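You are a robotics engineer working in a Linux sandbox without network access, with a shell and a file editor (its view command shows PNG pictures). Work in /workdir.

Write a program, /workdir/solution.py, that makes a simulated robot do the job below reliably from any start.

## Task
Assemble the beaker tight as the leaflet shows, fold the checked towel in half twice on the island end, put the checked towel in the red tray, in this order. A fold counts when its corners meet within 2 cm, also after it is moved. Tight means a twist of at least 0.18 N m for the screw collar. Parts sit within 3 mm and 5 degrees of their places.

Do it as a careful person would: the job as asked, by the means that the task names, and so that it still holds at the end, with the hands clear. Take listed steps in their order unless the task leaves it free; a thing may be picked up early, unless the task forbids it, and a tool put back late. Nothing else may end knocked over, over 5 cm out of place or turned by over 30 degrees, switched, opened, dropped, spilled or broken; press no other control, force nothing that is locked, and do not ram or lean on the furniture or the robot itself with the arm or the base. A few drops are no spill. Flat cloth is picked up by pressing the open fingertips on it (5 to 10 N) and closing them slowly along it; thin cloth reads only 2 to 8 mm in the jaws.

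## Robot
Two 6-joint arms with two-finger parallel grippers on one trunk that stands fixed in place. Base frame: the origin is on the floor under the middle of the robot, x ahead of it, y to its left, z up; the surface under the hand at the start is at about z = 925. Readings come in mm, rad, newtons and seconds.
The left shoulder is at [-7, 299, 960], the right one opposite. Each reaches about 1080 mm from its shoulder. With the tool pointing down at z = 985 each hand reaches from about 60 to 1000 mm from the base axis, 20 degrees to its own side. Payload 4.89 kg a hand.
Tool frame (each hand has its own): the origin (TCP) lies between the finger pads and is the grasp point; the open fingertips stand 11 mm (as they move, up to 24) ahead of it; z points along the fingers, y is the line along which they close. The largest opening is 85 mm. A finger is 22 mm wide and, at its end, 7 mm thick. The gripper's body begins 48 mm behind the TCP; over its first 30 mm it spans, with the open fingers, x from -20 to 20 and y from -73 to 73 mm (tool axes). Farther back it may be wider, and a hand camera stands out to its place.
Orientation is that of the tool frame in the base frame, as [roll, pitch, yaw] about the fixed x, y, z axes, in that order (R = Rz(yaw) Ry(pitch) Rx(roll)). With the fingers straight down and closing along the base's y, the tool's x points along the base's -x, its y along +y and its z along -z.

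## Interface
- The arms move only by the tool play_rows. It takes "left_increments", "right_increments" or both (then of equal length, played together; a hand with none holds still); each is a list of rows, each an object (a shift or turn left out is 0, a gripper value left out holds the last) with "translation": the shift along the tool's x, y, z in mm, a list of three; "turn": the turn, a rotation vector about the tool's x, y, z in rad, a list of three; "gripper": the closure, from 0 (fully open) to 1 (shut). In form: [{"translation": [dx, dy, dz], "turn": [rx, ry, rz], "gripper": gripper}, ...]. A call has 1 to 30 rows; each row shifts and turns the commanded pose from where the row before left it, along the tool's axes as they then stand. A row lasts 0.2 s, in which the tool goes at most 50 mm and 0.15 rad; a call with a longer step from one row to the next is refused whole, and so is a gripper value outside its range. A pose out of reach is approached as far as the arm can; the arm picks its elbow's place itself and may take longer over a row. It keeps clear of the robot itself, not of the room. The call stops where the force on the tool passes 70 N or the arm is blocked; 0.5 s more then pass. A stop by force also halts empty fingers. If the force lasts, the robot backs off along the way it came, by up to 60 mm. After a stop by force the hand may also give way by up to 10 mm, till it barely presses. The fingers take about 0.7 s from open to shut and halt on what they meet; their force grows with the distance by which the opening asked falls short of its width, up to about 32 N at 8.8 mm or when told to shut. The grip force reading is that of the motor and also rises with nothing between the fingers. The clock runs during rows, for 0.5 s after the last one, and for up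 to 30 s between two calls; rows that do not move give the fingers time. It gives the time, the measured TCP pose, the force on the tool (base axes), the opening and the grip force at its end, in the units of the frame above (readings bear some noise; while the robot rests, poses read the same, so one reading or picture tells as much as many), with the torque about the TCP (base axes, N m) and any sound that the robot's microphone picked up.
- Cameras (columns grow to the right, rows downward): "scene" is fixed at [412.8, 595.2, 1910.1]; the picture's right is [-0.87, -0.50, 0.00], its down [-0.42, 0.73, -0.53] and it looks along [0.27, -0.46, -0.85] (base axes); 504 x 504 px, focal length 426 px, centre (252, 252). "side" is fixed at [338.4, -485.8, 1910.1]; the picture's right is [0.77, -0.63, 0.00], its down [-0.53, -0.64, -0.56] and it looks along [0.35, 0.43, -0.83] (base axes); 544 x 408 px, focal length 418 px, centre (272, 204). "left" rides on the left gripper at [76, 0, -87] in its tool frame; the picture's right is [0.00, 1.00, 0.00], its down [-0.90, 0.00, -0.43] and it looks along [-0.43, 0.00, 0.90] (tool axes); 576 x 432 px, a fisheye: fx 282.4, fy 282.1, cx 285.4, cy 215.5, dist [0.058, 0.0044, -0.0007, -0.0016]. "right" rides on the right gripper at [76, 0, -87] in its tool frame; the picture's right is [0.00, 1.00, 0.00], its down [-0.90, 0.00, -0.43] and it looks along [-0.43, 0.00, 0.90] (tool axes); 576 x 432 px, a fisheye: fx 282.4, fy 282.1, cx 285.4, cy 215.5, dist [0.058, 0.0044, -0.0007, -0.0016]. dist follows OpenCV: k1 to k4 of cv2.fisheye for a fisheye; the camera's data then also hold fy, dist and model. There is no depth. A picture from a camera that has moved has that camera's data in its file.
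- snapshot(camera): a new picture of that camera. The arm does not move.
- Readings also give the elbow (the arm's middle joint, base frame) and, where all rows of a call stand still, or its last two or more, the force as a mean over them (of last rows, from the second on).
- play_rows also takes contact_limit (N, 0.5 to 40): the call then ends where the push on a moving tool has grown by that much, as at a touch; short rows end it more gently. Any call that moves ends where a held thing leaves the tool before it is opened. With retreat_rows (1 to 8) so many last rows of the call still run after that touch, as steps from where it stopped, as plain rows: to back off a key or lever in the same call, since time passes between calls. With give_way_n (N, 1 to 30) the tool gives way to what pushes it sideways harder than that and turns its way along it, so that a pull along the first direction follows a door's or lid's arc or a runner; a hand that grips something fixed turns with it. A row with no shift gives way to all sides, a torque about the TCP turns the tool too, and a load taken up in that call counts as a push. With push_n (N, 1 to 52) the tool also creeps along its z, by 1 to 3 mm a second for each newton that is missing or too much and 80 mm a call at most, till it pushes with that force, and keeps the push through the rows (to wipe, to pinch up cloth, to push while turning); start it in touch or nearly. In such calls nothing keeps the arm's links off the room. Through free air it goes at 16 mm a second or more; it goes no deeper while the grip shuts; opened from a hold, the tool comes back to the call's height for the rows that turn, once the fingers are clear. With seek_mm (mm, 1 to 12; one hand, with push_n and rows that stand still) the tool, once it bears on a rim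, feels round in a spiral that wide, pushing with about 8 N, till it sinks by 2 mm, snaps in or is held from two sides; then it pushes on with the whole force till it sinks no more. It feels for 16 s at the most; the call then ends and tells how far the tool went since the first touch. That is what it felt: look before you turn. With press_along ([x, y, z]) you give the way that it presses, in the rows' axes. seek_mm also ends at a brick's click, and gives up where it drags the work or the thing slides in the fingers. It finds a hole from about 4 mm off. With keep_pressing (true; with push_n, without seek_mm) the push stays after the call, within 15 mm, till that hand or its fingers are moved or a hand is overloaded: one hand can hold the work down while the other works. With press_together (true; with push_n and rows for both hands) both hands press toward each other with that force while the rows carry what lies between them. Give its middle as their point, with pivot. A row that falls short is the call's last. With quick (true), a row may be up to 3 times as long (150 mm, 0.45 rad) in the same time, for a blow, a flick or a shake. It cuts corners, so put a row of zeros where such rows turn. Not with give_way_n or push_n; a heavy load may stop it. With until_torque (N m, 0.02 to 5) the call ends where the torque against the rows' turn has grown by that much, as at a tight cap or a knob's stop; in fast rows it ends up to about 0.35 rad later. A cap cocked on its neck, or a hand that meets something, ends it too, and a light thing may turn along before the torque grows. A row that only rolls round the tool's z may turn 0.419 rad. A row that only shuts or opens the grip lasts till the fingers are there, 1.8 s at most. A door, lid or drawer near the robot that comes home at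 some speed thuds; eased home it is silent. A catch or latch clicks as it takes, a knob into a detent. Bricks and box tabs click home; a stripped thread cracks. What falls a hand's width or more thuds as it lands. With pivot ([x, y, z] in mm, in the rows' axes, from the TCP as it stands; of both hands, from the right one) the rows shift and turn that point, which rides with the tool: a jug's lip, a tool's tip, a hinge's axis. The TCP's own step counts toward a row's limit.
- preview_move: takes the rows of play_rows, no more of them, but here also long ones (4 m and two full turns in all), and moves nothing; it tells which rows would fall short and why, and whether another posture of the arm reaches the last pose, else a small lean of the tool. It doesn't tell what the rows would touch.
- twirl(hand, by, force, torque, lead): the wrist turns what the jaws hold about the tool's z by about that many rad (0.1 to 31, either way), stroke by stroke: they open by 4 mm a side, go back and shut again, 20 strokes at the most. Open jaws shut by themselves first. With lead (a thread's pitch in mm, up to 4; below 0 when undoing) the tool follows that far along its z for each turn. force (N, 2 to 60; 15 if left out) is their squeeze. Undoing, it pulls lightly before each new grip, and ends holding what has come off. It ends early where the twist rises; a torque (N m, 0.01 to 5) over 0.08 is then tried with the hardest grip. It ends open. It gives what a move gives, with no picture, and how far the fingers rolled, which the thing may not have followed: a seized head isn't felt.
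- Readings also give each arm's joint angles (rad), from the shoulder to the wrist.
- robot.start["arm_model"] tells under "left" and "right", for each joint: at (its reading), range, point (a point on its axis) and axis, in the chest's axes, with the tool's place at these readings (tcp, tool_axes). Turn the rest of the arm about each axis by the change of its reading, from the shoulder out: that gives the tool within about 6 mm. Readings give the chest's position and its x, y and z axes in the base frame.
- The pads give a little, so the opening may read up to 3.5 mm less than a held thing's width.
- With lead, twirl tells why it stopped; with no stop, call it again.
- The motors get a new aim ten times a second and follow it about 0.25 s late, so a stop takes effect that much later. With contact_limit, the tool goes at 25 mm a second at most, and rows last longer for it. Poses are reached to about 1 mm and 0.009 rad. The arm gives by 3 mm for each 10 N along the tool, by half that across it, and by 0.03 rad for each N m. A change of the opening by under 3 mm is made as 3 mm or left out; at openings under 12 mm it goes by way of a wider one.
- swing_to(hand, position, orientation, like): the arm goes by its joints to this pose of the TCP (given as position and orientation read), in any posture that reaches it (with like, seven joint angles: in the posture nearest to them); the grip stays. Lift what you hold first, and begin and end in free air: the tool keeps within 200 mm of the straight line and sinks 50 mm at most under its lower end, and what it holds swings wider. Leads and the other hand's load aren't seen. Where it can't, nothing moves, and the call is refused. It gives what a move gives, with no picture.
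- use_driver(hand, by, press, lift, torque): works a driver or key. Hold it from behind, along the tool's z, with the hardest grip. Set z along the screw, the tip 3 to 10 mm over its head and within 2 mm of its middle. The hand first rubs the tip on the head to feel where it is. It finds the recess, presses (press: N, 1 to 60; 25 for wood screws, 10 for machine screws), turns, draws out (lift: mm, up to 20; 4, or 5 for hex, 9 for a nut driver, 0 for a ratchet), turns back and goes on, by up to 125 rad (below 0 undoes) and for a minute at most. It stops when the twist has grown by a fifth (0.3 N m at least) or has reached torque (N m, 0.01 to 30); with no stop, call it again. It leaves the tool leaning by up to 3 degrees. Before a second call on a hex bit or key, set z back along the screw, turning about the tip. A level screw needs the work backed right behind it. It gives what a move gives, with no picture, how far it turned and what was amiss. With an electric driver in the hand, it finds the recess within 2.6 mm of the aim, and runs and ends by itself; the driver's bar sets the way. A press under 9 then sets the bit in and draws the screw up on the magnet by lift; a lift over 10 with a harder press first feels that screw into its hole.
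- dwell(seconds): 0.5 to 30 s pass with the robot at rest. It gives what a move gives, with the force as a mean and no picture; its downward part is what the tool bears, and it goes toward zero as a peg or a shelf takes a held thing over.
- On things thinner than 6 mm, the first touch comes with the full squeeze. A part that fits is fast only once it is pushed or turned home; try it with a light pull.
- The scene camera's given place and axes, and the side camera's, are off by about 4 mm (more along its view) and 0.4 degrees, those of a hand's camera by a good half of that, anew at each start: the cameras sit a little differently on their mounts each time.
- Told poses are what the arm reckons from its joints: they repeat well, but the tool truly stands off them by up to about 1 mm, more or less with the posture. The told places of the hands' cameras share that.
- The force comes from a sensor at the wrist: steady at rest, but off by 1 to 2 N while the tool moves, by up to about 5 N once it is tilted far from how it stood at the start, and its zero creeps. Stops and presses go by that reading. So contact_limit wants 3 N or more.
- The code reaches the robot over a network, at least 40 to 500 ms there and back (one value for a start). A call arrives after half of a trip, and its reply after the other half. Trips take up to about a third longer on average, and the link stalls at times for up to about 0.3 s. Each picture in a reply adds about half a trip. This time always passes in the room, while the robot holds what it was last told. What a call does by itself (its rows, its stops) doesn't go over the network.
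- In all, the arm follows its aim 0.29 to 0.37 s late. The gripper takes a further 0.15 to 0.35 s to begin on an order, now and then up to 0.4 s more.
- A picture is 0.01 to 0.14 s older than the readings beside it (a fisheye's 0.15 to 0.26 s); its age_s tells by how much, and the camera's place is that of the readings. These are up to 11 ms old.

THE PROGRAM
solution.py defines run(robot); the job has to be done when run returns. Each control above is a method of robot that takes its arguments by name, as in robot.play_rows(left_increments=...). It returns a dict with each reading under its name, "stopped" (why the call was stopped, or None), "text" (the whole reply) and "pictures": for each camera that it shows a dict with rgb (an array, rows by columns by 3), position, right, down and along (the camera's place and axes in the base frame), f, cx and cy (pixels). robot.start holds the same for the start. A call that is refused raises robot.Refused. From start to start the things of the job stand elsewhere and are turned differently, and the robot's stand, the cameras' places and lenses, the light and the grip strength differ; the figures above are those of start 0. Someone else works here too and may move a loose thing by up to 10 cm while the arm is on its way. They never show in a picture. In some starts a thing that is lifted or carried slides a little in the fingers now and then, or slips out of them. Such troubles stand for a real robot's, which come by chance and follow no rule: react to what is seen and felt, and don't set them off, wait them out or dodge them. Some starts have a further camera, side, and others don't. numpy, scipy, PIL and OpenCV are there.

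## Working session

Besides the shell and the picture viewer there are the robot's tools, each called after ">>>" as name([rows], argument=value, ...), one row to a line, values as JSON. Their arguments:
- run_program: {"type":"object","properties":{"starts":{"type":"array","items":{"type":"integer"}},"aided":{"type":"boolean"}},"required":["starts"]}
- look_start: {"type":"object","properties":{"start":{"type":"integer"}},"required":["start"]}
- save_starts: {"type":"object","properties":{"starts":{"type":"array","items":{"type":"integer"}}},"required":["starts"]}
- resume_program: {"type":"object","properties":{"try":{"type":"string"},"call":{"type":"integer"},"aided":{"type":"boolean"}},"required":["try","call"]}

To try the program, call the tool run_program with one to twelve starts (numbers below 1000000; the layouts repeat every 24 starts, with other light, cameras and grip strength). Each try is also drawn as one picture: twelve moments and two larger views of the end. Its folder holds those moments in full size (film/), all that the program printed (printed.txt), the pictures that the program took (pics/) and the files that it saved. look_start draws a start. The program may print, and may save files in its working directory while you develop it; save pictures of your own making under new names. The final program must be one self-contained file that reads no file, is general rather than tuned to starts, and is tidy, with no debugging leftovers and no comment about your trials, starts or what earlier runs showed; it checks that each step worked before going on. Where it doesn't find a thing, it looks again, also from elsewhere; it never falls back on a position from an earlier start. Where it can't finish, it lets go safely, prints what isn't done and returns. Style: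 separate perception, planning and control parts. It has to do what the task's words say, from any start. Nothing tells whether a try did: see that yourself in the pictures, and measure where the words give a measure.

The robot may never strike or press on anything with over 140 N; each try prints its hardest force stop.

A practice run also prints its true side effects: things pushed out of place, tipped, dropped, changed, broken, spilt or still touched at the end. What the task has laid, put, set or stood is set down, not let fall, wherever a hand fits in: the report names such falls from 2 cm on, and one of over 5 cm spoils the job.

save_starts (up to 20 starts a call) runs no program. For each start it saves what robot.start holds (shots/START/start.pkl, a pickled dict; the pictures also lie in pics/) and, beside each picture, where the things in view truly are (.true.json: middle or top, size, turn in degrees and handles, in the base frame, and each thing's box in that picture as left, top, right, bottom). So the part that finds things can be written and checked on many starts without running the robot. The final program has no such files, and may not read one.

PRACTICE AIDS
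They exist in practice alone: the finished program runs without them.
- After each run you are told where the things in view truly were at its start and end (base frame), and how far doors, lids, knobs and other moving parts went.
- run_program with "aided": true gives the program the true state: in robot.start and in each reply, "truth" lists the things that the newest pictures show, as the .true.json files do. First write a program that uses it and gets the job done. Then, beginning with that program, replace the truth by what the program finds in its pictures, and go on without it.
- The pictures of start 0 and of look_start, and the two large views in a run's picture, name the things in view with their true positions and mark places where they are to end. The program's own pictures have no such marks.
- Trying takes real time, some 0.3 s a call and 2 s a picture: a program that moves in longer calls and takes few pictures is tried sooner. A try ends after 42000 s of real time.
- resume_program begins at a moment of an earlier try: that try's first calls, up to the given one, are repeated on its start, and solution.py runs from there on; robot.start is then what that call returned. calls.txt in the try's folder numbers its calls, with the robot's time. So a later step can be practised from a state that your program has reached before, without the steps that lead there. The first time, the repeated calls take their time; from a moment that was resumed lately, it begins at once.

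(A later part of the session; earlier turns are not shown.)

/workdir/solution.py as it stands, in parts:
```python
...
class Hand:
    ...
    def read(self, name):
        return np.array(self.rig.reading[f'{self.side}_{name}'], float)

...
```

```bash
cd /workdir && ls && wc solution.py && grep -n "DEBUG" solution.py | head; python -c "import ast;ast.parse(open('solution.py').read());print('ok')"
```

```text
build.sh
dev
lg.sh
montage.py
pics
runs
shots
solution.py
start0
tl.sh
v
  2078  11896 100424 solution.py
ok
```

>>> run_program(starts=[14,15,16,17,18,19,20,21,22,23])

```text
start 14: the program ran to its end; ended at 806 s after 410 calls; force stops 0; side effects: none; picture: runs/073_start14/film.png
truly, at the start (base frame, mm): beaker cup middle [562.0, -316.0, 990.0], turned -51.0 degrees; handle ring middle [829.0, -229.0, 959.0], turned -75.0 degrees; spout middle [690.0, -291.0, 957.0], turned -50.0 degrees; screw collar middle [572.0, -426.0, 948.0], turned -73.0 degrees; spout cover middle [683.0, -408.0, 959.0], turned 60.0 degrees; checked towel middle [700.0, 13.0, 926.0], its own corners [[551.0, 218.0, 926.0], [550.0, -194.0, 926.0], [850.0, -194.0, 926.0], [848.0, 217.0, 926.0]], 100% lying open; island end top [640.0, -112.0, 925.0], turned -90.0 degrees; tray top [581.0, 348.0, 929.0], turned -87.0 degrees
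truly, at the end (base frame, mm): beaker cup middle [433.0, -459.0, 978.0], turned -55.0 degrees; handle ring middle [433.0, -459.0, 993.0], turned 175.0 degrees; spout middle [434.0, -460.0, 1044.0], turned -57.0 degrees; screw collar middle [433.0, -459.0, 1030.0], turned 101.0 degrees; spout cover middle [433.0, -459.0, 1056.0], turned 60.0 degrees; checked towel middle [574.0, 354.0, 932.0], its own corners [[473.0, 421.0, 931.0], [475.0, 417.0, 933.0], [477.0, 416.0, 940.0], [474.0, 422.0, 930.0]], 27% lying open; island end top [640.0, -112.0, 925.0], turned -90.0 degrees; tray top [581.0, 348.0, 929.0], turned -87.0 degrees; red tray middle [581.0, 348.0, 942.0], turned -87.0 degrees; orange t-shirt middle [661.0, -589.0, 955.0], its own corners (two of the hem, then the upper outer ends) [[629.0, -600.0, 934.0], [655.0, -607.0, 926.0], [719.0, -675.0, 926.0], [634.0, -489.0, 927.0]], the middle of its top edge [705.0, -572.0, 927.0], 21% lying open; drying board middle [702.0, -330.0, 957.0], turned -86.0 degrees
truly, parts that move: island top drawer slides from 0 (shut) to 428 (open) mm: 0 at the start, 0 to 0 on the way, 0 at the end; island second drawer slides from 0 (shut) to 428 (open) mm: 0 at the start, 0 to 0 on the way, 0 at the end

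start 15: the program ran to its end; ended at 1096 s after 510 calls; force stops 0; side effects: none; picture: runs/073_start15/film.png
truly, at the start (base frame, mm): beaker cup middle [677.0, -374.0, 990.0], turned -51.0 degrees; handle ring middle [872.0, -432.0, 941.0], turned -87.0 degrees; spout middle [860.0, -302.0, 951.0], turned -96.0 degrees; screw collar middle [560.0, -458.0, 948.0], turned 105.0 degrees; spout cover middle [695.0, -466.0, 959.0], turned 135.0 degrees; checked towel middle [730.0, -34.0, 926.0], its own corners [[600.0, 184.0, 926.0], [562.0, -226.0, 926.0], [861.0, -253.0, 926.0], [896.0, 157.0, 926.0]], 100% lying open; island end top [640.0, -162.0, 925.0], turned -90.0 degrees; tray top [725.0, 301.0, 929.0], turned -94.0 degrees; drying board middle [690.0, -374.0, 957.0], turned -90.0 degrees
truly, at the end (base frame, mm): beaker cup middle [427.0, -492.0, 978.0], turned -9.0 degrees; handle ring middle [428.0, -492.0, 993.0], turned 177.0 degrees; spout middle [427.0, -492.0, 1044.0], turned -102.0 degrees; screw collar middle [427.0, -492.0, 1030.0], turned -75.0 degrees; spout cover middle [427.0, -492.0, 1056.0], turned 135.0 degrees; checked towel middle [713.0, 313.0, 932.0], its own corners [[624.0, 390.0, 932.0], [623.0, 390.0, 933.0], [626.0, 387.0, 938.0], [624.0, 393.0, 930.0]], 26% lying open; island end top [640.0, -162.0, 925.0], turned -90.0 degrees; tray top [725.0, 301.0, 929.0], turned -94.0 degrees; red tray middle [725.0, 301.0, 942.0], turned -94.0 degrees; beaker leaflet middle [1007.0, 178.0, 1058.0], turned -90.0 degrees; drying board middle [690.0, -374.0, 957.0], turned -90.0 degrees; orange t-shirt middle [661.0, -639.0, 955.0], its own corners (two of the hem, then the upper outer ends) [[629.0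, -650.0, 934.0], [655.0, -657.0, 926.0], [719.0, -725.0, 926.0], [634.0, -539.0, 927.0]], the middle of its top edge [705.0, -622.0, 927.0], 21% lying open
truly, parts that move: cordless lamp button slides from 0 (shut) to 3 (open) mm: -0 at the start, -0 to -0 on the way, -0 at the end; island top drawer slides from 0 (shut) to 428 (open) mm: 0 at the start, 0 to 0 on the way, 0 at the end; island second drawer slides from 0 (shut) to 428 (open) mm: 0 at the start, 0 to 0 on the way, 0 at the end

start 16: the program ran to its end; ended at 3330 s after 1807 calls; force stops 0; side effects: none; picture: runs/073_start16/film.png
truly, at the start (base frame, mm): beaker cup middle [675.0, -226.0, 990.0], turned -78.0 degrees; handle ring middle [955.0, -295.0, 945.0], turned 106.0 degrees; spout middle [792.0, -205.0, 957.0], turned 160.0 degrees; screw collar middle [660.0, -339.0, 948.0], turned -67.0 degrees; spout cover middle [812.0, -310.0, 959.0], turned 106.0 degrees; checked towel middle [768.0, 71.0, 926.0], its own corners [[618.0, 276.0, 926.0], [619.0, -136.0, 926.0], [919.0, -135.0, 926.0], [916.0, 276.0, 926.0]], 99% lying open; island end top [740.0, -62.0, 925.0], turned -90.0 degrees; tray top [737.0, 411.0, 929.0], turned -92.0 degrees
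truly, at the end (base frame, mm): beaker cup middle [531.0, -430.0, 978.0], turned -91.0 degrees; handle ring middle [531.0, -430.0, 993.0], turned -13.0 degrees; spout middle [530.0, -430.0, 1044.0], turned 143.0 degrees; screw collar middle [531.0, -430.0, 1030.0], turned 76.0 degrees; spout cover middle [531.0, -430.0, 1056.0], turned 106.0 degrees; checked towel middle [729.0, 420.0, 932.0], its own corners [[635.0, 495.0, 932.0], [633.0, 491.0, 932.0], [636.0, 488.0, 939.0], [634.0, 496.0, 930.0]], 26% lying open; island end top [740.0, -62.0, 925.0], turned -90.0 degrees; tray top [737.0, 411.0, 929.0], turned -92.0 degrees; red tray middle [737.0, 411.0, 942.0], turned -92.0 degrees

start 17: the program ran to its end; ended at 939 s after 488 calls; force stops 0; side effects: none; picture: runs/073_start17/film.png
truly, at the start (base frame, mm): beaker cup middle [759.0, -458.0, 990.0], turned 101.0 degrees; handle ring middle [819.0, -325.0, 958.0], turned -74.0 degrees; spout middle [576.0, -348.0, 957.0], turned 150.0 degrees; screw collar middle [586.0, -491.0, 948.0], turned 76.0 degrees; spout cover middle [676.0, -327.0, 959.0], turned 110.0 degrees; checked towel middle [700.0, -37.0, 926.0], its own corners [[551.0, 167.0, 926.0], [550.0, -244.0, 926.0], [850.0, -244.0, 926.0], [848.0, 167.0, 926.0]], 100% lying open; island end top [640.0, -162.0, 925.0], turned -90.0 degrees; tray top [658.0, 308.0, 929.0], turned -89.0 degrees; drying board middle [687.0, -395.0, 957.0], turned -97.0 degrees
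truly, at the end (base frame, mm): beaker cup middle [401.0, -497.0, 978.0], turned 98.0 degrees; handle ring middle [401.0, -497.0, 993.0], turned 179.0 degrees; spout middle [401.0, -497.0, 1044.0], turned 142.0 degrees; screw collar middle [401.0, -497.0, 1030.0], turned -91.0 degrees; spout cover middle [401.0, -497.0, 1056.0], turned 108.0 degrees; checked towel middle [637.0, 324.0, 932.0], its own corners [[537.0, 388.0, 932.0], [539.0, 390.0, 932.0], [541.0, 385.0, 935.0], [538.0, 390.0, 930.0]], 26% lying open; island end top [640.0, -162.0, 925.0], turned -90.0 degrees; tray top [658.0, 308.0, 929.0], turned -89.0 degrees; red tray middle [658.0, 308.0, 942.0], turned -89.0 degrees; drying board middle [687.0, -396.0, 957.0], turned -97.0 degrees; beaker leaflet middle [987.0, 187.0, 1058.0], turned -87.0 degrees; orange t-shirt middle [661.0, -639.0, 955.0], its own corners (two of the hem, then the upper outer ends) [[629.0, -650.0, 934.0], [655.0, -657.0, 926.0], [719.0, -725.0, 926.0], [634.0, -539.0, 927.0]], the middle of its top edge [705.0, -622.0, 927.0], 21% lying open
truly, parts that move: island top drawer slides from 0 (shut) to 428 (open) mm: 0 at the start, 0 to 0 on the way, 0 at the end; island second drawer slides from 0 (shut) to 428 (open) mm: 0 at the start, 0 to 0 on the way, 0 at the end

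start 18: the program ran to its end; ended at 1298 s after 710 calls; force stops 0; side effects: none; picture: runs/073_start18/film.png
truly, at the start (base frame, mm): beaker cup middle [608.0, -342.0, 990.0], turned -35.0 degrees; handle ring middle [791.0, -293.0, 946.0], turned 63.0 degrees; spout middle [693.0, -398.0, 957.0], turned 102.0 degrees; screw collar middle [599.0, -433.0, 946.0], turned -97.0 degrees; spout cover middle [782.0, -467.0, 959.0], turned 118.0 degrees; checked towel middle [750.0, -87.0, 926.0], its own corners [[601.0, 117.0, 926.0], [600.0, -294.0, 926.0], [900.0, -294.0, 926.0], [898.0, 117.0, 926.0]], 100% lying open; island end top [690.0, -212.0, 925.0], turned -90.0 degrees; tray top [756.0, 248.0, 929.0], turned -94.0 degrees
truly, at the end (base frame, mm): beaker cup middle [500.0, -557.0, 978.0], turned -40.0 degrees; handle ring middle [500.0, -558.0, 993.0], turned -9.0 degrees; spout middle [500.0, -556.0, 1044.0], turned 94.0 degrees; screw collar middle [500.0, -557.0, 1030.0], turned 53.0 degrees; spout cover middle [500.0, -557.0, 1056.0], turned 117.0 degrees; checked towel middle [741.0, 259.0, 932.0], its own corners [[650.0, 332.0, 932.0], [648.0, 333.0, 933.0], [649.0, 333.0, 937.0], [650.0, 333.0, 930.0]], 26% lying open; island end top [690.0, -212.0, 925.0], turned -90.0 degrees; tray top [756.0, 248.0, 929.0], turned -94.0 degrees; red tray middle [756.0, 248.0, 942.0], turned -94.0 degrees; beaker leaflet middle [1038.0, 152.0, 1058.0], turned -86.0 degrees
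truly, parts that move: island top drawer slides from 0 (shut) to 428 (open) mm: 0 at the start, 0 to 0 on the way, 0 at the end; island second drawer slides from 0 (shut) to 428 (open) mm: 0 at the start, 0 to 0 on the way, 0 at the end

start 19: the program ran to its end; ended at 838 s after 404 calls; force stops 0; side effects: none; picture: runs/073_start19/film.png
truly, at the start (base frame, mm): beaker cup middle [699.0, -302.0, 990.0], turned -170.0 degrees; handle ring middle [919.0, -283.0, 958.0], turned -53.0 degrees; spout middle [776.0, -317.0, 957.0], turned -7.0 degrees; screw collar middle [586.0, -420.0, 944.0], turned -117.0 degrees; spout cover middle [793.0, -401.0, 959.0], turned 107.0 degrees; checked towel middle [713.0, 23.0, 926.0], its own corners [[563.0, 227.0, 926.0], [564.0, -184.0, 926.0], [864.0, -183.0, 926.0], [861.0, 228.0, 926.0]], 100% lying open; island end top [690.0, -113.0, 925.0], turned -90.0 degrees; tray top [725.0, 353.0, 929.0], turned -83.0 degrees
truly, at the end (base frame, mm): beaker cup middle [468.0, -494.0, 978.0], turned -170.0 degrees; handle ring middle [468.0, -494.0, 993.0], turned 180.0 degrees; spout middle [468.0, -494.0, 1044.0], turned -8.0 degrees; screw collar middle [468.0, -494.0, 1030.0], turned -174.0 degrees; spout cover middle [468.0, -494.0, 1056.0], turned 107.0 degrees; checked towel middle [708.0, 361.0, 932.0], its own corners [[602.0, 414.0, 931.0], [601.0, 414.0, 933.0], [603.0, 415.0, 938.0], [603.0, 415.0, 930.0]], 26% lying open; island end top [690.0, -113.0, 925.0], turned -90.0 degrees; tray top [725.0, 353.0, 929.0], turned -83.0 degrees; red tray middle [725.0, 353.0, 942.0], turned -83.0 degrees; beaker leaflet middle [1027.0, 232.0, 1058.0], turned -88.0 degrees; orange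 t-shirt middle [711.0, -589.0, 955.0], its own corners (two of the hem, then the upper outer ends) [[679.0, -600.0, 934.0], [705.0, -607.0, 926.0], [769.0, -675.0, 926.0], [684.0, -489.0, 927.0]], the middle of its top edge [755.0, -572.0, 927.0], 21% lying open

start 20: the program ran to its end; ended at 856 s after 470 calls; force stops 0; side effects: none; picture: runs/073_start20/film.png
truly, at the start (base frame, mm): beaker cup middle [599.0, -288.0, 990.0], turned 98.0 degrees; handle ring middle [852.0, -294.0, 958.0], turned 163.0 degrees; spout middle [699.0, -322.0, 957.0], turned -175.0 degrees; screw collar middle [591.0, -371.0, 948.0], turned -15.0 degrees; spout cover middle [717.0, -444.0, 959.0], turned -160.0 degrees; checked towel middle [736.0, 24.0, 926.0], its own corners [[588.0, 230.0, 926.0], [584.0, -181.0, 926.0], [884.0, -184.0, 926.0], [886.0, 227.0, 926.0]], 100% lying open; island end top [690.0, -113.0, 925.0], turned -90.0 degrees; tray top [773.0, 347.0, 929.0], turned -94.0 degrees; drying board middle [714.0, -343.0, 957.0], turned -97.0 degrees
truly, at the end (base frame, mm): beaker cup middle [440.0, -443.0, 978.0], turned 94.0 degrees; handle ring middle [440.0, -443.0, 993.0], turned -4.0 degrees; spout middle [440.0, -443.0, 1044.0], turned 176.0 degrees; screw collar middle [440.0, -443.0, 1030.0], turned 137.0 degrees; spout cover middle [440.0, -443.0, 1056.0], turned 176.0 degrees; checked towel middle [755.0, 356.0, 932.0], its own corners [[663.0, 432.0, 932.0], [666.0, 433.0, 933.0], [665.0, 431.0, 939.0], [663.0, 434.0, 930.0]], 26% lying open; island end top [690.0, -113.0, 925.0], turned -90.0 degrees; tray top [773.0, 347.0, 929.0], turned -94.0 degrees; red tray middle [773.0, 347.0, 942.0], turned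 -94.0 degrees; beaker leaflet middle [1068.0, 260.0, 1058.0], turned -95.0 degrees; drying board middle [714.0, -343.0, 957.0], turned -97.0 degrees; orange t-shirt middle [711.0, -589.0, 955.0], its own corners (two of the hem, then the upper outer ends) [[679.0, -600.0, 934.0], [705.0, -607.0, 926.0], [769.0, -675.0, 926.0], [684.0, -489.0, 927.0]], the middle of its top edge [755.0, -572.0, 927.0], 21% lying open
truly, parts that move: island top drawer slides from 0 (shut) to 428 (open) mm: 0 at the start, 0 to 0 on the way, 0 at the end; island second drawer slides from 0 (shut) to 428 (open) mm: 0 at the start, 0 to 0 on the way, 0 at the end

start 21: the program ran to its end; ended at 868 s after 450 calls; force stops 0; side effects: none; picture: runs/073_start21/film.png
truly, at the start (base frame, mm): beaker cup middle [618.0, -287.0, 990.0], turned -164.0 degrees; handle ring middle [834.0, -228.0, 959.0], turned 88.0 degrees; spout middle [724.0, -227.0, 957.0], turned 52.0 degrees; screw collar middle [646.0, -369.0, 948.0], turned 89.0 degrees; spout cover middle [753.0, -416.0, 959.0], turned -136.0 degrees; checked towel middle [700.0, 13.0, 926.0], its own corners [[551.0, 217.0, 926.0], [550.0, -194.0, 926.0], [850.0, -194.0, 926.0], [848.0, 217.0, 926.0]], 100% lying open; island end top [640.0, -113.0, 925.0], turned -90.0 degrees; tray top [718.0, 330.0, 929.0], turned -91.0 degrees; drying board middle [709.0, -320.0, 957.0], turned -94.0 degrees
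truly, at the end (base frame, mm): beaker cup middle [437.0, -429.0, 978.0], turned -163.0 degrees; handle ring middle [437.0, -430.0, 993.0], turned -4.0 degrees; spout middle [437.0, -429.0, 1044.0], turned 50.0 degrees; screw collar middle [437.0, -429.0, 1030.0], turned -116.0 degrees; spout cover middle [437.0, -429.0, 1056.0], turned -138.0 degrees; checked towel middle [705.0, 338.0, 932.0], its own corners [[610.0, 412.0, 931.0], [610.0, 409.0, 933.0], [612.0, 409.0, 939.0], [612.0, 414.0, 930.0]], 27% lying open; island end top [640.0, -113.0, 925.0], turned -90.0 degrees; tray top [718.0, 330.0, 929.0], turned -91.0 degrees; red tray middle [718.0, 330.0, 942.0], turned -91.0 degrees; beaker leaflet middle [997.0, 256.0, 1058.0], turned -93.0 degrees; orange t-shirt middle [661.0, -589.0, 955.0], its own corners (two of the hem, then the upper outer ends) [[629.0, -600.0, 934.0], [655.0, -607.0, 926.0], [719.0, -675.0, 926.0], [634.0, -489.0, 927.0]], the middle of its top edge [705.0, -572.0, 927.0], 21% lying open; drying board middle [709.0, -320.0, 957.0], turned -94.0 degrees
truly, parts that move: island top drawer slides from 0 (shut) to 428 (open) mm: 0 at the start, 0 to 0 on the way, 0 at the end; island second drawer slides from 0 (shut) to 428 (open) mm: 0 at the start, 0 to 0 on the way, 0 at the end

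start 22: the program ran to its end; ended at 901 s after 433 calls; force stops 0; side effects: none; picture: runs/073_start22/film.png
truly, at the start (base frame, mm): beaker cup middle [691.0, -331.0, 990.0], turned -86.0 degrees; handle ring middle [868.0, -489.0, 964.0], turned 11.0 degrees; spout middle [791.0, -357.0, 957.0], turned 84.0 degrees; screw collar middle [643.0, -473.0, 948.0], turned -128.0 degrees; spout cover middle [743.0, -434.0, 959.0], turned 180.0 degrees; checked towel middle [759.0, -33.0, 926.0], its own corners [[627.0, 184.0, 926.0], [592.0, -226.0, 926.0], [890.0, -252.0, 926.0], [924.0, 158.0, 926.0]], 100% lying open; island end top [740.0, -162.0, 925.0], turned -90.0 degrees; tray top [771.0, 304.0, 929.0], turned -83.0 degrees
truly, at the end (base frame, mm): beaker cup middle [508.0, -527.0, 978.0], turned -87.0 degrees; handle ring middle [509.0, -527.0, 993.0], turned 178.0 degrees; spout middle [508.0, -527.0, 1044.0], turned 80.0 degrees; screw collar middle [508.0, -527.0, 1030.0], turned 50.0 degrees; spout cover middle [508.0, -527.0, 1056.0], turned 180.0 degrees; checked towel middle [751.0, 323.0, 932.0], its own corners [[644.0, 378.0, 932.0], [647.0, 378.0, 933.0], [650.0, 377.0, 941.0], [644.0, 379.0, 930.0]], 26% lying open; island end top [740.0, -162.0, 925.0], turned -90.0 degrees; tray top [771.0, 307.0, 929.0], turned -84.0 degrees; red tray middle [771.0, 307.0, 942.0], turned -84.0 degrees; beaker leaflet middle [1091.0, 186.0, 1058.0], turned -90.0 degrees

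start 23: the program ran to its end; ended at 750 s after 410 calls; force stops 0; side effects: none; picture: runs/073_start23/film.png
truly, at the start (base frame, mm): beaker cup middle [727.0, -328.0, 990.0], turned -98.0 degrees; handle ring middle [904.0, -487.0, 958.0], turned 93.0 degrees; spout middle [874.0, -331.0, 957.0], turned 99.0 degrees; screw collar middle [629.0, -436.0, 948.0], turned -55.0 degrees; spout cover middle [774.0, -453.0, 959.0], turned 32.0 degrees; checked towel middle [750.0, -87.0, 926.0], its own corners [[601.0, 118.0, 926.0], [600.0, -294.0, 926.0], [900.0, -294.0, 926.0], [898.0, 117.0, 926.0]], 100% lying open; island end top [690.0, -212.0, 925.0], turned -90.0 degrees; tray top [754.0, 248.0, 929.0], turned -95.0 degrees
truly, at the end (base frame, mm): beaker cup middle [480.0, -529.0, 978.0], turned -114.0 degrees; handle ring middle [480.0, -528.0, 993.0], turned 164.0 degrees; spout middle [480.0, -528.0, 1044.0], turned 81.0 degrees; screw collar middle [480.0, -529.0, 1030.0], turned 84.0 degrees; spout cover middle [480.0, -529.0, 1056.0], turned 32.0 degrees; checked towel middle [739.0, 262.0, 932.0], its own corners [[645.0, 334.0, 932.0], [648.0, 334.0, 933.0], [649.0, 334.0, 940.0], [645.0, 334.0, 930.0]], 26% lying open; island end top [690.0, -212.0, 925.0], turned -90.0 degrees; tray top [754.0, 248.0, 929.0], turned -95.0 degrees; red tray middle [754.0, 248.0, 942.0], turned -95.0 degrees; beaker leaflet middle [1044.0, 137.0, 1058.0], turned -85.0 degrees
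```

```bash
cd /workdir && for s in 14 15 16 17 18 19 20 21 22 23; do echo "== $s"; cat runs/073_start$s/printed.txt; done; ls runs/073_start16; ls runs/073_start16/pics | wc -l; head -5 runs/073_start16/calls.txt
```

```text
== 14
== 15
== 16
== 17
== 18
== 19
== 20
== 21
== 22
== 23
calls.txt
film
film.png
pics
printed.txt
solution.py
624
1 0.9 s play_rows
2 5.4 s play_rows
3 6.5 s play_rows
4 6.7 s snapshot
5 8.0 s play_rows
```

View /workdir/runs/073_start16/film.png

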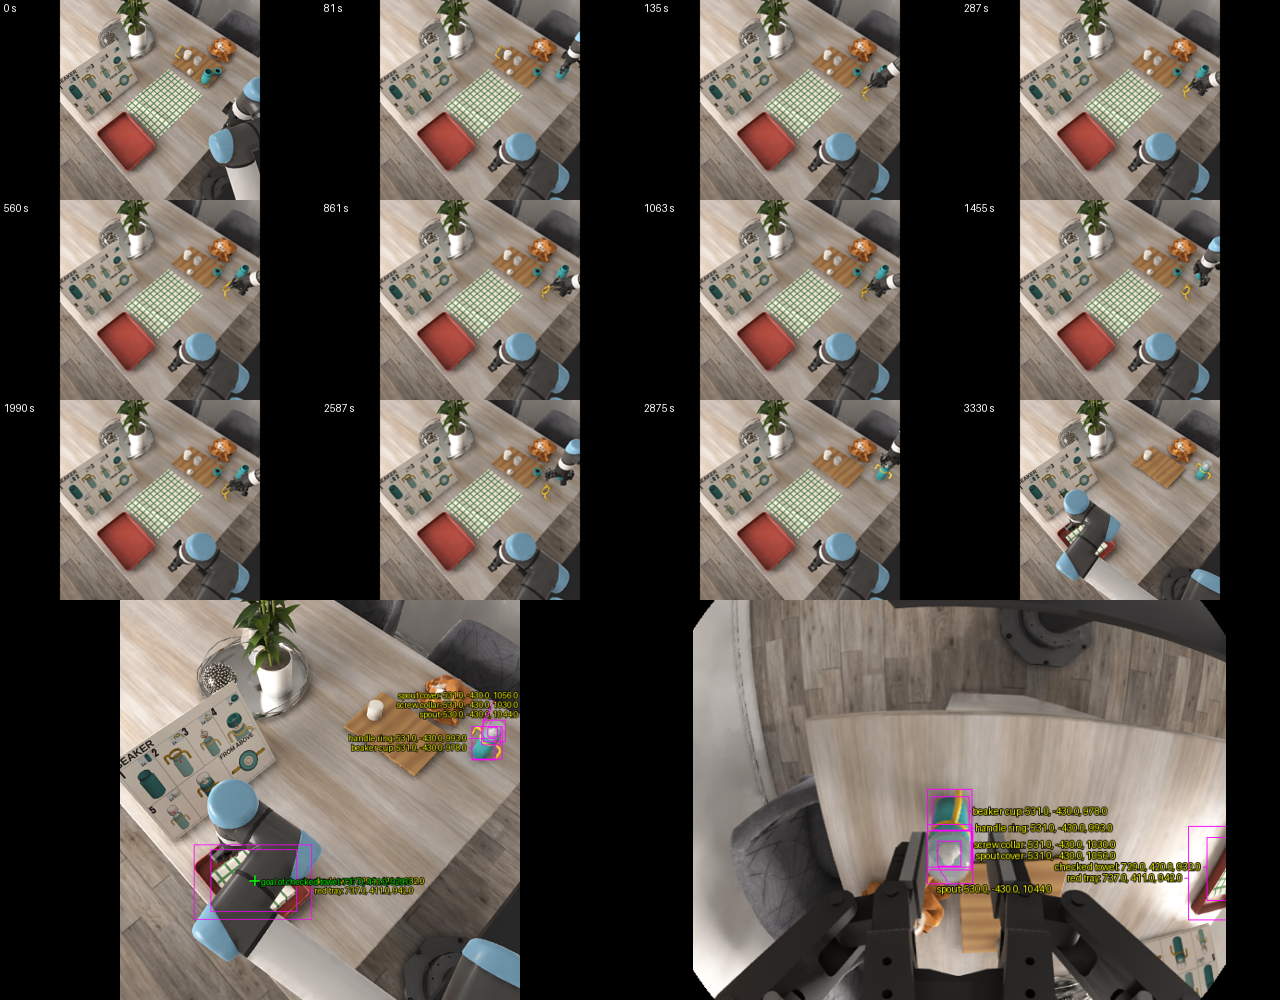

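```bash
cd /workdir; wc -l dev/src/*
```

```text
    86 dev/src/a_head.py
   108 dev/src/b0_shapes.py
   205 dev/src/b1_view.py
   145 dev/src/b2_parts.py
   194 dev/src/b3_flat.py
    59 dev/src/c0_arm.py
   291 dev/src/c1_grips.py
   113 dev/src/c2_folds.py
   146 dev/src/d0_hand.py
   422 dev/src/d1_beaker.py
   285 dev/src/d2_towel.py
    25 dev/src/e_job.py
  2079 total
```

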